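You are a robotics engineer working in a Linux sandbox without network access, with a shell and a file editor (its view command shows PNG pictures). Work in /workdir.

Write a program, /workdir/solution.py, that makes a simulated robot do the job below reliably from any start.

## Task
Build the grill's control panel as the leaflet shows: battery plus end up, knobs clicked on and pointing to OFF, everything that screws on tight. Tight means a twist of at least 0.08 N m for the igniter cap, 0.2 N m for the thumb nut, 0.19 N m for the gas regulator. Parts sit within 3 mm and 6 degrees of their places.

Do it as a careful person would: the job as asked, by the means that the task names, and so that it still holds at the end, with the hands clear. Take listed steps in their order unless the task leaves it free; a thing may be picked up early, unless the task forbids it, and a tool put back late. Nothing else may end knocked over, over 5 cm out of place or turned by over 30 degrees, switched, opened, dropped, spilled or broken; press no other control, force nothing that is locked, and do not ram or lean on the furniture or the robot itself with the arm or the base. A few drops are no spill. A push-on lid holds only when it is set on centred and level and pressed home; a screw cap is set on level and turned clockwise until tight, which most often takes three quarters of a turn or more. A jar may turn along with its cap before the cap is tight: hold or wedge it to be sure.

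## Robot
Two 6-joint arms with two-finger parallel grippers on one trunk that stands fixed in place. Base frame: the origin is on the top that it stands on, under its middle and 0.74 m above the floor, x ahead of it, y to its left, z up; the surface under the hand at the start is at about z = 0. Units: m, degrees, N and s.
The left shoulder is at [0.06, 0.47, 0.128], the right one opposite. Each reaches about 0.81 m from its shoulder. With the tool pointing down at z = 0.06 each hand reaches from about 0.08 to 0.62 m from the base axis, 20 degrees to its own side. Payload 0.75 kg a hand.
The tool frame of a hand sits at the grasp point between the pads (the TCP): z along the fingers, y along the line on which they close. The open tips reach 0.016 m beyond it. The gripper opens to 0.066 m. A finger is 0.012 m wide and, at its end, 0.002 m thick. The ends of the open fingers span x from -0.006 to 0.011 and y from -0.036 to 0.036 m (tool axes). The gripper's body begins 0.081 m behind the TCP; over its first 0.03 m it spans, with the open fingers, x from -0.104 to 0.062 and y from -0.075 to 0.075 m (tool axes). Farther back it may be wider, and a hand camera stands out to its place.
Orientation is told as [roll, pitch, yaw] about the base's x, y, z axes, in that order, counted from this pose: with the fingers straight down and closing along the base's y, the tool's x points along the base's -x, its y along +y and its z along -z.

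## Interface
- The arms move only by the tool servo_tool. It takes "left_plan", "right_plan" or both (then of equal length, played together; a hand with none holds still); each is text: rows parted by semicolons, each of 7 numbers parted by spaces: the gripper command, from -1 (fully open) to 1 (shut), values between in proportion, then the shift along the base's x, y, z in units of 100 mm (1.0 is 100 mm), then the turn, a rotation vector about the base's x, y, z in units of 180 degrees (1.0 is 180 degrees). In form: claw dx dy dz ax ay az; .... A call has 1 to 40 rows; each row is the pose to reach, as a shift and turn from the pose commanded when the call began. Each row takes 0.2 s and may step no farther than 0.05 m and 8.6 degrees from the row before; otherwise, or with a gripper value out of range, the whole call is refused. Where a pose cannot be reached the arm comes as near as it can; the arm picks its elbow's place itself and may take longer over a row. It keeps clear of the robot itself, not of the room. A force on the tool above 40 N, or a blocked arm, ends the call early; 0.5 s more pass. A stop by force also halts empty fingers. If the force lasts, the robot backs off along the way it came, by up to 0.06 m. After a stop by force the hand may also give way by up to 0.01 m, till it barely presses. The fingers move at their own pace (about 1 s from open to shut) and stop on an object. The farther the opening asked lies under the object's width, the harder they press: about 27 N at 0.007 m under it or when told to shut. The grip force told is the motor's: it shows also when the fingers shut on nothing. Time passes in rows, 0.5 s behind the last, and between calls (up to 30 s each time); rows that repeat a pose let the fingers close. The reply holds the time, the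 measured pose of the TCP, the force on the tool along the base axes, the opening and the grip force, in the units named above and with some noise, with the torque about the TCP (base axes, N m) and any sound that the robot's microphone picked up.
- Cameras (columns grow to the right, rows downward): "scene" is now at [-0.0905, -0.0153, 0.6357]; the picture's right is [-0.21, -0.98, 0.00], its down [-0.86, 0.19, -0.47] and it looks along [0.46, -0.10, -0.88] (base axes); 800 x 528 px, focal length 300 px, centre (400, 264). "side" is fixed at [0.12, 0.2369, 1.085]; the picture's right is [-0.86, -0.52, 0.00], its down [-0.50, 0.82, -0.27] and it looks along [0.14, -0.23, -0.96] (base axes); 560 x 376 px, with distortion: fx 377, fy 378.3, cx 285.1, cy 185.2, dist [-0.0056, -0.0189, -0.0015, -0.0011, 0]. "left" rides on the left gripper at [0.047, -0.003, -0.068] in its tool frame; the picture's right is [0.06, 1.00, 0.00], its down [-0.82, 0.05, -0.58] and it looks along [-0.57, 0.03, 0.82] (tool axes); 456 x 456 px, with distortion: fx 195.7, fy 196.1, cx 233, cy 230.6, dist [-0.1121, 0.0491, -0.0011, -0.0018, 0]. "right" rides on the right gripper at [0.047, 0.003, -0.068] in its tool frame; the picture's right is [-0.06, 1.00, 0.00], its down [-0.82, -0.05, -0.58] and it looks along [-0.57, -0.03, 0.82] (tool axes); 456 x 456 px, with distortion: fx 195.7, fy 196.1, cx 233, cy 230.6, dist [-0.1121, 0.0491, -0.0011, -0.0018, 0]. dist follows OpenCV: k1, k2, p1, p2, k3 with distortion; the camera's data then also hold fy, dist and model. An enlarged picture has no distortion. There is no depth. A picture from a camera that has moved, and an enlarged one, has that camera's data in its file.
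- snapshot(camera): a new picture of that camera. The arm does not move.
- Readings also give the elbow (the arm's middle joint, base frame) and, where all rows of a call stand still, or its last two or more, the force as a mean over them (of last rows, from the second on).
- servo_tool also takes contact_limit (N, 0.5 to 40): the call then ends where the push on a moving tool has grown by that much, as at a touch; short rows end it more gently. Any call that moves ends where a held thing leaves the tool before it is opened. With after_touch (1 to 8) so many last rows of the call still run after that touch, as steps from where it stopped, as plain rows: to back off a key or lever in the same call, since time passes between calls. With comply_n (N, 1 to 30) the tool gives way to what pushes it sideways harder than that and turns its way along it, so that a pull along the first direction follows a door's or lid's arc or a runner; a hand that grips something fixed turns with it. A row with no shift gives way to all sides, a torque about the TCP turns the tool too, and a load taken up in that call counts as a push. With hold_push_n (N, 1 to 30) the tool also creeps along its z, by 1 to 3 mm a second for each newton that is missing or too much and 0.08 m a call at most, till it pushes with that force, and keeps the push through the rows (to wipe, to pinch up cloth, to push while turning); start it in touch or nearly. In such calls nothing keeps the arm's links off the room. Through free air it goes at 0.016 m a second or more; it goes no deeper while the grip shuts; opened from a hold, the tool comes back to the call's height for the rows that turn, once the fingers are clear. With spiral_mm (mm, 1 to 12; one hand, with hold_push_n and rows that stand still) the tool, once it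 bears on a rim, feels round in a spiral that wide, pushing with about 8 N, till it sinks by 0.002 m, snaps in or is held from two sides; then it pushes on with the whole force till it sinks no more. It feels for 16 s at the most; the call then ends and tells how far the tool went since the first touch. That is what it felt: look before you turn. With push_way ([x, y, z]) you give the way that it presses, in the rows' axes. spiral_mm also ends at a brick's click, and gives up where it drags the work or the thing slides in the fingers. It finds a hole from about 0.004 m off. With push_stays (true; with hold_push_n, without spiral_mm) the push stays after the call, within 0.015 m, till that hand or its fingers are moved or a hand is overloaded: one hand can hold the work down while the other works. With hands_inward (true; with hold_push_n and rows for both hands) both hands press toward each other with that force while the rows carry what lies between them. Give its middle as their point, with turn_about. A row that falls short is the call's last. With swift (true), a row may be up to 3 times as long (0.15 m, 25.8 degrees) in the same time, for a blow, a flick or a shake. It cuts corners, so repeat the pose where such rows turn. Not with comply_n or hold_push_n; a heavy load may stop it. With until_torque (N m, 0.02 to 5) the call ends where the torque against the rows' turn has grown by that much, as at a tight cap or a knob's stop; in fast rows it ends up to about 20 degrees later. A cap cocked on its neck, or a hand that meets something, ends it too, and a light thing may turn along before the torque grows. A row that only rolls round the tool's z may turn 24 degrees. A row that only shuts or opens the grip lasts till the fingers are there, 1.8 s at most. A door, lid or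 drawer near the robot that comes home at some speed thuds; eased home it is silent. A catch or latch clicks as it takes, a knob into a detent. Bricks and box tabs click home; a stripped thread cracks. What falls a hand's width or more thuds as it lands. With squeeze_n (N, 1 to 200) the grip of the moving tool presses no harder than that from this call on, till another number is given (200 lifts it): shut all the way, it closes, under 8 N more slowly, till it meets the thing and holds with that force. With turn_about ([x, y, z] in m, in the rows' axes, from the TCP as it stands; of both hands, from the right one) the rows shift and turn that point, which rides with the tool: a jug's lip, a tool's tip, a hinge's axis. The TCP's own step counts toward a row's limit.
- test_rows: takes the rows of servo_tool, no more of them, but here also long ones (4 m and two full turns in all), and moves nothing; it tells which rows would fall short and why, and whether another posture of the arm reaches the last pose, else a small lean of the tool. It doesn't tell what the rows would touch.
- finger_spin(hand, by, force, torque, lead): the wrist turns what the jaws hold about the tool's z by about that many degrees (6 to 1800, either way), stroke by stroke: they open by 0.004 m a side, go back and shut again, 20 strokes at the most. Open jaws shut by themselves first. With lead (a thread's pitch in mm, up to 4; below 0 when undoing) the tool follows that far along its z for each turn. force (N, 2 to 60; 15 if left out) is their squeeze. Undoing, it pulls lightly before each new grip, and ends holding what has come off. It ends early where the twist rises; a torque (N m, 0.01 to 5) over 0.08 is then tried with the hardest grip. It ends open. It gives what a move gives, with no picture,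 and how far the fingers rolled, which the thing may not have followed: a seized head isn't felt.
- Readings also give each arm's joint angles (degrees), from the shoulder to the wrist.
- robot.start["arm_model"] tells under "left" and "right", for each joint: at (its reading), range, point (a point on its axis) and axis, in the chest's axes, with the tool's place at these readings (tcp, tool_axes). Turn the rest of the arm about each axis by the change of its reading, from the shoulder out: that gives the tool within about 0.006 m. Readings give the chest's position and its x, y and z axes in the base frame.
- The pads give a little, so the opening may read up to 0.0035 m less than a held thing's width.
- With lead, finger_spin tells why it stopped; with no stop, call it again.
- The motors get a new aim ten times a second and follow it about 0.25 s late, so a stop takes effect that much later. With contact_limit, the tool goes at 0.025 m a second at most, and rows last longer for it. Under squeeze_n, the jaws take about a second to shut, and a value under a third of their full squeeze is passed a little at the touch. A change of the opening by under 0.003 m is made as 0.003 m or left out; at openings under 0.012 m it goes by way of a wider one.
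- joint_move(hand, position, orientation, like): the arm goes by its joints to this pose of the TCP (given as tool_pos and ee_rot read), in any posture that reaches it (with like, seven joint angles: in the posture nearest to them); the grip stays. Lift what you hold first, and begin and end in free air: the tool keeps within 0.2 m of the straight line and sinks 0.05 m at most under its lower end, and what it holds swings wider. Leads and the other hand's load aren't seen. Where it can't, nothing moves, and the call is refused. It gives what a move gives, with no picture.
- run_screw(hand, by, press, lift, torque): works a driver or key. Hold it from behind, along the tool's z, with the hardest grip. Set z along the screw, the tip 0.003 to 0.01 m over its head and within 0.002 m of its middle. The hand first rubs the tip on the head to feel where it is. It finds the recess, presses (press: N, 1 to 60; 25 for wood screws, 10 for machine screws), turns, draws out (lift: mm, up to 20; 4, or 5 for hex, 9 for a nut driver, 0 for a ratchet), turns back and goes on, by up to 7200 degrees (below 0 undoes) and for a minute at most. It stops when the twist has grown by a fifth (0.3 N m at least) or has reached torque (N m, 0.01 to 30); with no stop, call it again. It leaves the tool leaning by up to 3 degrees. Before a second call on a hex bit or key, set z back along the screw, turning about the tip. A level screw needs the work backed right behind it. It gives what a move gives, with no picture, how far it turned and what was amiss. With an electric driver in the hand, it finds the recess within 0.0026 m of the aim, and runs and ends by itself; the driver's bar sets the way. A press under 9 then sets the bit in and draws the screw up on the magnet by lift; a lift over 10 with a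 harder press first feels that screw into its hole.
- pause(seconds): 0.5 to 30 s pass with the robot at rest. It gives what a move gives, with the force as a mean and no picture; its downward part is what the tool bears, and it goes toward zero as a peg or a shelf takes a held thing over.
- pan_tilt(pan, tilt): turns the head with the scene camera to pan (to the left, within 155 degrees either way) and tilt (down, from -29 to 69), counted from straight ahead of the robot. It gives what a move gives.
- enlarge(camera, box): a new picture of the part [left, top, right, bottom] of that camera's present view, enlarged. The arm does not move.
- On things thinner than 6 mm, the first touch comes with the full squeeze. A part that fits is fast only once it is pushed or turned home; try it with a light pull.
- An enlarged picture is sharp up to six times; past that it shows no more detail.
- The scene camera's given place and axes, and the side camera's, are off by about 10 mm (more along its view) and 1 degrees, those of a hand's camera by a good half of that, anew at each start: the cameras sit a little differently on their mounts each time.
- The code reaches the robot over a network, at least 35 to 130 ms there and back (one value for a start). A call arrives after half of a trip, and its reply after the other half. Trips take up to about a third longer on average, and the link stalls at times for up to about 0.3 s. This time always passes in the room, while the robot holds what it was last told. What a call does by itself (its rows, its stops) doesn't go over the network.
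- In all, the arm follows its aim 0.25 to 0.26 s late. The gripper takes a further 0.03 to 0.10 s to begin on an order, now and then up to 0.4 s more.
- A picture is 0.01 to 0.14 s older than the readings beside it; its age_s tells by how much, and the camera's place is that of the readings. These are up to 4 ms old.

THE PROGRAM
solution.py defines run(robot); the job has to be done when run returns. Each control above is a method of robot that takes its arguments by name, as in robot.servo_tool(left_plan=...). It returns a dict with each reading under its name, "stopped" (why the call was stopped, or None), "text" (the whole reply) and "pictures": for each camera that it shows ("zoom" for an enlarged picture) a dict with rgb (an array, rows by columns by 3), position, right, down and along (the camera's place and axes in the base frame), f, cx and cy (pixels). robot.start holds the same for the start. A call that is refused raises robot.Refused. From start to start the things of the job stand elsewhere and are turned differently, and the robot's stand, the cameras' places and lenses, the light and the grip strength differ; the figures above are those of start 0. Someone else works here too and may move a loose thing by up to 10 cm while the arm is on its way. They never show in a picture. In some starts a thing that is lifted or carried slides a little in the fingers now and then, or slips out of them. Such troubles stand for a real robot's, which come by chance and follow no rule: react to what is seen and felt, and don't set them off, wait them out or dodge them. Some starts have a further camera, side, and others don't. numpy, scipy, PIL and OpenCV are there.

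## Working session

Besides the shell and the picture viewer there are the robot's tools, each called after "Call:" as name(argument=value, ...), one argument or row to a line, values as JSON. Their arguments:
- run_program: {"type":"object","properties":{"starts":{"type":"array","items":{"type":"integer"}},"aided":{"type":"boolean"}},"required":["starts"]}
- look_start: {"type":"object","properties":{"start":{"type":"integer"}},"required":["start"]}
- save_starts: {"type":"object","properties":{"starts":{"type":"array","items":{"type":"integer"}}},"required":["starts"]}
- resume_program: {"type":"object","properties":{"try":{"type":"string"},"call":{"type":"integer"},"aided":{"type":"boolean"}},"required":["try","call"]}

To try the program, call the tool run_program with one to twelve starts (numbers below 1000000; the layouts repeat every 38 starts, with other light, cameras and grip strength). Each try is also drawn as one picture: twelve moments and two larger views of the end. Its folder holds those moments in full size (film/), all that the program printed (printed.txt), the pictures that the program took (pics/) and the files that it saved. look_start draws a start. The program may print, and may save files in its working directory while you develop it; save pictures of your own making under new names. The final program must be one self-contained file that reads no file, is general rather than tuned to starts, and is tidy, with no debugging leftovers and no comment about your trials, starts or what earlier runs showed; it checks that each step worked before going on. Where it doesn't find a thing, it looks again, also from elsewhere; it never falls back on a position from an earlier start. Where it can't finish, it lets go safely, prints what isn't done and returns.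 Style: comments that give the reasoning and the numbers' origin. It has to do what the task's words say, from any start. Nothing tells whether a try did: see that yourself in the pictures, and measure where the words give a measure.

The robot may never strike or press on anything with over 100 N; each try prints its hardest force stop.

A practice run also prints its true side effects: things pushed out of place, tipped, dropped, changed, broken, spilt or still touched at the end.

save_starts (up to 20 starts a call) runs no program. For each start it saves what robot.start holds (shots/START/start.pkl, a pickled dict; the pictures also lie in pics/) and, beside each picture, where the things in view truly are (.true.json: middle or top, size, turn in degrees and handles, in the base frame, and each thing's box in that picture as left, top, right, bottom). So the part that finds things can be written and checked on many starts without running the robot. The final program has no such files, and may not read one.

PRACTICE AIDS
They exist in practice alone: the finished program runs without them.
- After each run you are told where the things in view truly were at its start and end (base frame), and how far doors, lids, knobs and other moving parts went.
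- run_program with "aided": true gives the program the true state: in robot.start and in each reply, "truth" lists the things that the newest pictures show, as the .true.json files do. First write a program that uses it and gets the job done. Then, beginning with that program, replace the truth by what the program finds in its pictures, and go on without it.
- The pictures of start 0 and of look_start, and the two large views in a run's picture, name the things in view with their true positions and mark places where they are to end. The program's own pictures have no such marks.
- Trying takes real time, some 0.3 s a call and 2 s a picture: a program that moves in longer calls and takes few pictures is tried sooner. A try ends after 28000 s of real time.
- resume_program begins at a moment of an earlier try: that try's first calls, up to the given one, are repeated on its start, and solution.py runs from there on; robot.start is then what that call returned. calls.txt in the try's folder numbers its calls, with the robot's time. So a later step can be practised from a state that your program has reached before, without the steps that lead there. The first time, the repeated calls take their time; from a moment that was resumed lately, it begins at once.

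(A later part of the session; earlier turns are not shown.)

```bash
cd /workdir && ls && wc -l src/*.py dev/h.py && cat src/p0_head.py src/p1_shape.py
```

```text
dev
pics
runs
shots
solution.py
src
start0
   92 src/p0_head.py
  338 src/p1_shape.py
  198 src/p2_things.py
  297 src/p3_arm.py
  113 src/p4_bench.py
  108 src/p5_survey.py
  156 src/p6_plan.py
  269 src/p7_job.py
  103 dev/h.py
 1674 total
"""Builds the grill's control panel."""
import functools
import itertools

import cv2
import numpy as np
from scipy.optimize import least_squares
from scipy.spatial import ConvexHull
from scipy.spatial.transform import Rotation

# Lengths are in millimetres and angles in degrees throughout; only the calls to the robot convert.
# A pose is a 4 x 4 matrix.

X, Y, Z = np.eye(3)


def unit(v):
    v = np.asarray(v, float)
    return v / np.maximum(np.linalg.norm(v, axis=-1, keepdims=True), 1e-12)


def pose(at=(0, 0, 0), turn=(0, 0, 0)):
    """The pose at a point, turned by a rotation vector or a rotation matrix."""
    T = np.eye(4)
    turn = np.asarray(turn, float)
    T[:3, :3] = turn if turn.ndim == 2 else cv2.Rodrigues(np.radians(turn))[0]
    T[:3, 3] = at
    return T


def inv(T):
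    return pose(-T[:3, :3].T @ T[:3, 3], T[:3, :3].T)


def carry(T, points):
    return np.asarray(points, float) @ T[:3, :3].T + T[:3, 3]


def turn_of(R):
    return Rotation.from_matrix(R[:3, :3]).as_rotvec(degrees=True)


def gap(A, B):
    """Shift and turn, in the outer axes, that take pose A to pose B."""
    return np.r_[B[:3, 3] - A[:3, 3], turn_of(B[:3, :3] @ A[:3, :3].T)]


def moved(T, step):
    """The inverse of gap: pose T after a shift, and a turn about its own origin."""
    return pose(T[:3, 3] + step[:3], pose(turn=step[3:])[:3, :3] @ T[:3, :3])


def shifted(T, shift):
    return pose(T[:3, 3] + shift, T[:3, :3])


def yaw_of(T):
    return np.degrees(np.arctan2(T[1, 0], T[0, 0]))


def angle_between(a, b):
    return np.degrees(np.arccos(np.clip(unit(a) @ unit(b), -1, 1)))


def swing(a, b):
    """The smallest turn that takes direction a to direction b."""
    return unit(np.cross(a, b)) * angle_between(a, b)


def wrap(angle, period=360.0):
    return (angle + period / 2) % period - period / 2


def length(v):
    return float(np.linalg.norm(v))


def corners(xs, ys, zs):
    return np.array(list(itertools.product(xs, ys, zs)), float)


def euler(order, angles):
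    return Rotation.from_euler(order, angles, degrees=True).as_matrix()


def spun(T, angle):
    """Pose T turned about its own z."""
    return T @ pose(turn=Z * angle)


class Setback(Exception):
    """A step did not go as planned; the text tells what was seen or felt."""


# ---------------------------------------------------------------------------------------------
# Shapes: what a thing looks like from any side
# ---------------------------------------------------------------------------------------------

class Shape:
    """A rigid thing made of convex solids and turned profiles, kept as points along its edges
    (to fit it to a picture), points on its faces (for its colours) and planes (for what it hides)."""

    def __init__(self, step=1.5):
        self.step = step
        self.edges = np.zeros((0, 13))      # point, direction, normals of both faces, rounding
        self.walls = np.zeros((0, 16))      # point on the axis, axes (3 x 3), radius, normal (r, z), side
        self.faces = np.zeros((0, 6))       # point, normal
        self.paint = []                     # colour name of each face point
        self.solids = []                    # planes of each convex solid
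        self.hulls = []                     # and its corners

    def _along(self, a, b, step=None):
        n = int(length(b - a) / (step or self.step) + 0.731)
        return a + (b - a) * ((np.arange(n) + 0.5) / max(n, 1))[:, None]

    def _edge(self, p, t, n1, n2, rounding=0.0):
        rows = np.empty((len(p), 13))
        rows[:, :3], rows[:, 3:6], rows[:, 6:9], rows[:, 9:12], rows[:, 12] = p, t, n1, n2, rounding
        self.edges = np.vstack([self.edges, rows])

    def _face(self, p, n, paint):
        self.faces = np.vstack([self.faces, np.hstack([p, np.broadcast_to(n, p.shape)])])
        self.paint += [paint] * len(p)

    def block(self, corners):
        """A convex solid that hides what is behind it and shows no edges of its own."""
        planes = ConvexHull(corners).equations
        self.solids.append(planes[np.sort(np.unique(planes.round(3) + 0.0, axis=0, return_index=True)[1])])
        self.hulls.append(np.asarray(corners, float))
        return self.solids[-1]

    def solid(self, corners, paint, rounding=0.0):
        """The convex hull of the corners, grown by the rounding."""
        corners = np.array(corners, float)
        planes = self.block(corners)
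        on = np.abs(corners @ planes[:, :3].T + planes[:, 3]) < 0.02
        for i, j in itertools.combinations(range(len(corners)), 2):
            sides = planes[on[i] & on[j], :3]
            if len(sides) == 2 and sides[0] @ sides[1] < 0.95:
                sides = sides[np.argsort(sides @ (1.0, 2.1, 4.3))]
                self._edge(self._along(corners[i], corners[j]), unit(corners[j] - corners[i]), *sides, rounding)
        for plane, ring in zip(planes, on.T):
            n, rim = plane[:3], corners[ring]
            u = unit(rim[1] - rim[0])
            uv = np.array([u, np.cross(n, u)])
            flat = (rim - rim[0]) @ uv.T
            grid = [self._along(lo[None], hi[None], 2 * self.step)[:, 0] for lo, hi in zip(flat.min(0), flat.max(0))]
            p = rim[0] + np.reshape(list(itertools.product(*grid)), (-1, 2)) @ uv
            self._face(p[(p @ planes[:, :3].T + planes[:, 3]).max(1) < 0.05] + n * rounding, n, paint)
        planes[:, 3] -= 0.7 * rounding
        return self

    def box(self, xs, ys, zs, paint, rounding=0.0):
        spans = [(min(s) + rounding, max(s) - rounding) for s in (xs, ys, zs)]
        return self.solid(list(itertools.product(*spans)), paint, rounding)

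    def turned(self, profile, paint, at=(0, 0, 0), axis=Z, hides=True):
        """A profile of (radius, height) points, listed up the outside, turned about an axis."""
        profile = np.array(profile, float)
        frame = pose(at, swing(Z, axis))
        R = frame[:3, :3]
        way = unit(np.diff(profile, axis=0))
        normals = np.c_[way[:, 1], -way[:, 0]]

        def ring(radius, step):
            a = np.linspace(0, 2 * np.pi, max(8, int(2 * np.pi * radius / step)), endpoint=False)
            return np.c_[np.cos(a), np.sin(a), 0 * a]

        for (r, h), before, after in zip(profile[1:-1], normals[:-1], normals[1:]):
            out = ring(r, self.step)
            self._edge(carry(frame, out * r + Z * h), np.cross(Z, out) @ R.T,
                       *[(out * n[0] + Z * n[1]) @ R.T for n in (before, after)])
        paints = [paint] * len(way) if isinstance(paint, str) else paint
        for a, b, n, name in zip(profile[:-1], profile[1:], normals, paints):
            for r, h in self._along(a, b, 2 * self.step):
                out = ring(r, 2 * self.step)
                self._face(carry(frame, out * r + Z * h), (out * n[0] + Z * n[1]) @ R.T, name)
            if n[0] > 0.05:
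                rows = [np.r_[carry(frame, Z * h), R.T.ravel(), r, n, side]
                        for r, h in self._along(a, b) for side in (-1, 1)]
                self.walls = np.vstack([self.walls] + rows)
                if hides:
                    out = ring(2.0, 1.0)
                    self.block(carry(frame, np.vstack([out * r + Z * h for r, h in (a, b)])))
        return self

    def line(self, points, normal):
        """A drawn outline that shows from the normal's side."""
        points = np.array(points, float)
        for a, b in zip(points[:-1], points[1:]):
            self._edge(self._along(a, b), unit(b - a), normal, normal)
        return self

    def stripe(self, xs, ys, z, paint, edges=True):
        """A stripe on a top face."""
        (x0, x1), (y0, y1) = xs, ys
        inset = (x1 - x0 > y1 - y0) * np.array([0, (y1 - y0) / 2, 0]) + (x1 - x0 <= y1 - y0) * X * (x1 - x0) / 2
        self._face(self._along((x0, y0, z) + inset, (x1, y1, z) - inset), Z, paint)
        return self.line([(x0, y0, z), (x1, y0, z), (x1, y1, z), (x0, y1, z), (x0, y0, z)], Z) if edges else self

    def add(self, other, T):
        """Takes in another shape that stands at pose T."""
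        def placed(rows, vectors):
            rows = rows.copy()
            for k in range(0, 3 * vectors, 3):
                rows[:, k:k + 3] = rows[:, k:k + 3] @ T[:3, :3].T + (T[:3, 3] if k == 0 else 0)
            return rows

        self.edges = np.vstack([self.edges, placed(other.edges, 4)])
        self.walls = np.vstack([self.walls, placed(other.walls, 4)])
        self.faces = np.vstack([self.faces, placed(other.faces, 2)])
        self.hulls = self.hulls + [carry(T, hull) for hull in other.hulls]
        self.paint = self.paint + other.paint
        self.solids = self.solids + [planes @ inv(T) for planes in other.solids]
        return self

    def bounds(self, margin=0.0):
        """The corners of the box around it."""
        points = np.vstack(self.hulls)
        return corners(*zip(points.min(0) - margin, points.max(0) + margin))

    def cloud(self):
        """Points all over it, about 5 mm apart."""
        points = np.vstack(self.hulls + [self.edges[:, :3], self.faces[:, :3]])
        return points[np.unique(np.round(points / 5), axis=0, return_index=True)[1]]

    def distance(self, points):
        """How far each point lies outside, at the least."""
        return np.min([(planes[:, :3] @ points.T + planes[:, 3:]).max(0) for planes in self.solids], axis=0)

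    def outline(self, eye):
        """Points and directions of the edges that face an eye, and which of them these are."""
        p, t, n1, n2, rounding = np.split(self.edges, [3, 6, 9, 12], axis=1)
        to_eye = unit(eye - p)
        f1, f2 = (n1 * to_eye).sum(1), (n2 * to_eye).sum(1)
        # A rounded edge shows where its surface turns away from the eye, or else at its middle.
        limb = unit(np.cross(t, to_eye))
        limb *= np.sign((limb * (n1 + n2)).sum(1))[:, None]
        crease = np.minimum(f1, f2) > 0
        p = p + rounding * np.where(crease[:, None], unit(n1 + n2), limb)
        shows = (np.maximum(f1, f2) > 0) & ~(crease & (rounding[:, 0] > 0.9))
        # A turned wall shows where it is seen edge on.
        centre, ex, ey, ez, r, nr, nz, side = np.split(self.walls, [3, 6, 9, 12, 13, 14, 15], axis=1)
        cx, cy, cz = (((eye - centre) * e).sum(1, keepdims=True) for e in (ex, ey, ez))
        cosine = (r - nz * cz / nr) / np.maximum(np.hypot(cx, cy), 1e-6)
        a = np.arctan2(cy, cx) + side * np.arccos(np.clip(cosine, -1, 1))
        out = np.cos(a) * ex + np.sin(a) * ey
        return (np.vstack([p, centre + r * out]), np.vstack([t, nr * ez - nz * out]),
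                np.r_[shows, np.abs(cosine[:, 0]) < 0.98])

    def hides(self, eye, points, margin=-0.25):
        """Which points lie behind one of the solids, these grown by the margin."""
        hidden = np.zeros(len(points), bool)
        rays = (points - eye).T
        for planes in self.solids:
            height = (planes[:, :3] @ eye + planes[:, 3] - margin)[:, None]
            rate = planes[:, :3] @ rays
            cut = -height / np.where(rate == 0, 1e-9, rate)
            enter = np.where(rate < 0, cut, 0).max(0)
            leave = np.where(rate >= 0, cut, 1).min(0)
            hidden |= enter < leave
        return hidden


# ---------------------------------------------------------------------------------------------
# Pictures, and fitting a shape to them
# ---------------------------------------------------------------------------------------------

SHRINK = 3      # searches run on a grid this many pixels wide


class View:
    """An enlarged (hence undistorted) picture with its camera's pose."""

    def __init__(self, picture, camera):
        self.rgb = np.asarray(picture["rgb"])
        self.smooth = cv2.GaussianBlur(self.rgb.astype(np.float32), (0, 0), 0.9)
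        self.camera = camera
        self.f = float(picture["f"])
        self.centre = np.array([picture["cx"], picture["cy"]], float) - 0.5
        self.size = np.array(self.rgb.shape[1::-1])

    def edge_field(self):
        """The direction of the edge at each place of a coarse grid, as a vector at twice its angle."""
        small = cv2.resize(self.smooth, None, fx=1 / SHRINK, fy=1 / SHRINK, interpolation=cv2.INTER_AREA)
        gx, gy = (cv2.Sobel(small, cv2.CV_32F, *d) / 8 for d in ((1, 0), (0, 1)))
        strength = (gx * gx + gy * gy).sum(2) + 40.0
        return np.dstack([(gx * gx - gy * gy).sum(2), 2 * (gx * gy).sum(2)]) / strength[..., None]

    def tint(self):
        """Red over blue, green over both, and brightness, as logarithms: a colour cast only shifts them."""
        r, g, b = np.moveaxis(np.log(self.smooth + 6), -1, 0)
        return np.dstack([r - b, g - (r + b) / 2, (r + g + b) / 3])

    def project(self, points):
        p = carry(inv(self.camera), points)
        return self.centre + self.f * p[..., :2] / np.maximum(p[..., 2:], 1.0)

    def at_height(self, pixels, z):
        rays = (np.asarray(pixels) - self.centre) / self.f @ self.camera[:3, :2].T + self.camera[:3, 2]
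        return self.camera[:3, 3] + rays * (z - self.camera[2, 3]) / rays[..., 2:]

    def silhouette(self, shape, T, margin=0.0):
        """The pixels that a shape at pose T covers, grown by a margin in millimetres."""
        mask = np.zeros(self.rgb.shape[:2], np.uint8)
        for hull in shape.hulls:
            points = carry(T, hull)
            depth = carry(inv(self.camera), points)[:, 2]
            if depth.min() > 20:
                rim = cv2.convexHull(np.round(np.clip(self.project(points), -2e4, 2e4)).astype(np.int32))
                cv2.fillConvexPoly(mask, rim, 1)
                cv2.polylines(mask, [rim], True, 1, 1 + int(2 * margin * self.f / depth.mean()))
        return mask > 0

    def covers(self, pixels, border=2):
        return ((pixels > border) & (pixels < self.size - 1 - border)).all(-1)

    def unhidden(self, shape, T, points, others):
        """Which points of a shape at pose T are in the picture and behind nothing."""
        eye = self.camera[:3, 3]
        world = carry(T, points)
        index = np.flatnonzero(self.covers(self.project(world)))
        index = index[~shape.hides(carry(inv(T), eye), points[index])]
        for other, where, margin in others:
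            back = inv(where)
            index = index[~other.hides(carry(back, eye), carry(back, world[index]), margin)]
        return index

    def outline(self, shape, T, others=()):
        """The visible edge points of a shape at pose T, and their directions, in its own frame."""
        p, t, shows = shape.outline(carry(inv(T), self.camera[:3, 3]))
        index = np.flatnonzero(shows)
        index = index[self.unhidden(shape, T, p[index], others)]
        return p[index], t[index], index

    def across(self, T, p, t):
        """Pixels of edge points, and the direction across the edge at each."""
        pixels = self.project(carry(T, p))
        along = unit(self.project(carry(T, p + 0.1 * t)) - pixels)
        return pixels, np.c_[-along[:, 1], along[:, 0]]

    def find_edges(self, pixels, normals, reach):
        """For each pixel, how far along its normal a colour step lies, and how clear it is (0 to 1)."""
        steps = np.arange(-int(reach) - 3, int(reach) + 4, dtype=float)
        line = pixels[:, None] + steps[:, None] * normals[:, None]
        profile = 0
        for aside in (-2, 0, 2):
            grid = (line + aside * normals[:, None, ::-1] * (1, -1)).astype(np.float32)
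            profile = profile + cv2.remap(self.smooth, grid, None, cv2.INTER_LINEAR, borderMode=cv2.BORDER_REPLICATE)
        slope = np.linalg.norm(profile[:, 2:] - profile[:, :-2], axis=2) / 6
        before, here, after = slope[:, :-2], slope[:, 1:-1], slope[:, 2:]
        offset = steps[2:-2] + np.clip(0.5 * (before - after) / np.minimum(before - 2 * here + after, -1e-6), -0.5, 0.5)
        # Grain gives slopes of about 1.5 grey levels a pixel; true edges give 5 to 100.
        clear = np.where((here >= before) & (here > after), here ** 2 / (here ** 2 + 30.0), 0) * (here > 2.0)
        best = np.argmax(clear * here ** 0.3 * np.exp(-(offset / reach) ** 2), axis=1)
        rows = np.arange(len(pixels))
        return offset[rows, best], clear[rows, best]


class Fit:
    """A fitted pose; support is the share of the expected edges that were found at it."""

    def __init__(self, T, support, count, information):
        self.T, self.support, self.count, self.information = T, support, count, information


def fit(shape, T, views, spread, others=(), reaches=(12, 8, 5, 3, 2.5, 2), expected=None):
    """Moves a shape from pose T until its edges lie on those of the pictures (Gauss-Newton).
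    spread tells how far each shift and turn, in the outer axes, may lie from the expected pose."""
    expected = T if expected is None else expected
    prior = np.diag(1 / np.square(np.array(spread, float)))
    information, support, count = prior, 0.0, 0
    for reach in reaches:
        rows, misses, weights = [], [], []
        for view, part in zip(views, shape if isinstance(shape, list) else itertools.repeat(shape)):
            p, t, _ = view.outline(part, T, others)
            if len(p) == 0:
                continue
            pixels, normals = view.across(T, p, t)
            offset, clear = view.find_edges(pixels, normals, reach)
            world = carry(T, p)
            q = carry(inv(view.camera), world)
            pull = np.c_[normals, -(normals * q[:, :2]).sum(1) / q[:, 2]] * view.f / q[:, 2:]
            pull = pull @ view.camera[:3, :3].T
            rows.append(np.c_[pull, np.radians(np.cross(world - T[:3, 3], pull))])
            misses.append(offset)
            weights.append(clear)
        if not rows:
            return Fit(T, 0.0, 0, prior)
        J, miss, clear = np.vstack(rows), np.concatenate(misses), np.concatenate(weights)
        step, drift = np.zeros(6), gap(expected, T)
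        for scale in np.geomspace(reach, max(reach / 4, 0.8), 5):
            # Neighbouring points err alike, so each counts as if it were good to about 2 pixels.
            weight = clear / (1 + ((miss - J @ step) / scale) ** 2) ** 2 / 4
            information = J.T @ (J * weight[:, None]) + prior
            step = np.linalg.solve(information, J.T @ (weight * miss) - prior @ drift)
        T = moved(T, step)
        support, count = float(np.mean(np.minimum(2 * clear, 1) * (np.abs(miss - J @ step) < 1.6))), len(miss)
    return Fit(T, support, count, information)


def search(shape, T, view, reach, others=()):
    """Slides a shape's outline over a picture, by up to reach millimetres. Returns how well the
    edge directions agree at the best place (0 to 1), and the pose moved there."""
    p, t, _ = view.outline(shape, T, others)
    if len(p) < 10:
        return 0.0, T
    pixels, n = view.across(T, p, t)
    middle = carry(T, p.mean(0))
    cells = np.round((pixels + 0.5) / SHRINK - 0.5).astype(int)
    low, high = cells.min(0), cells.max(0) + 1
    pad = int(min(reach * view.f / length(middle - view.camera[:3, 3]), 400) / SHRINK) + 1
    pattern = np.zeros((*(high - low)[::-1], 2), np.float32)
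    np.add.at(pattern, tuple((cells - low).T[::-1]), np.c_[n[:, 0] ** 2 - n[:, 1] ** 2, 2 * n[:, 0] * n[:, 1]])
    field = np.pad(view.edge_field, ((pad, pad + 1), (pad, pad + 1), (0, 0)))
    score = cv2.matchTemplate(field[low[1]:high[1] + 2 * pad, low[0]:high[0] + 2 * pad], pattern, cv2.TM_CCORR)
    _, best, _, at = cv2.minMaxLoc(score)
    there = view.at_height(view.project(middle) + (np.array(at) - pad) * SHRINK, middle[2])
    return best / len(p), shifted(T, there - middle)


def locate(shape, guesses, view, reach, spread, others=(), tries=3):
    """The best fit near any of the guessed poses."""
    found = sorted((search(shape, T, view, reach, others) for T in guesses), key=lambda each: -each[0])
    # A far shift changes the perspective, so the search is made once more from where it ended.
    starts = [search(shape, T, view, reach / 4, others)[1] for _, T in found[:tries]]
    return max((fit(shape, T, [view], spread, others) for T in starts), key=lambda each: each.support)
```

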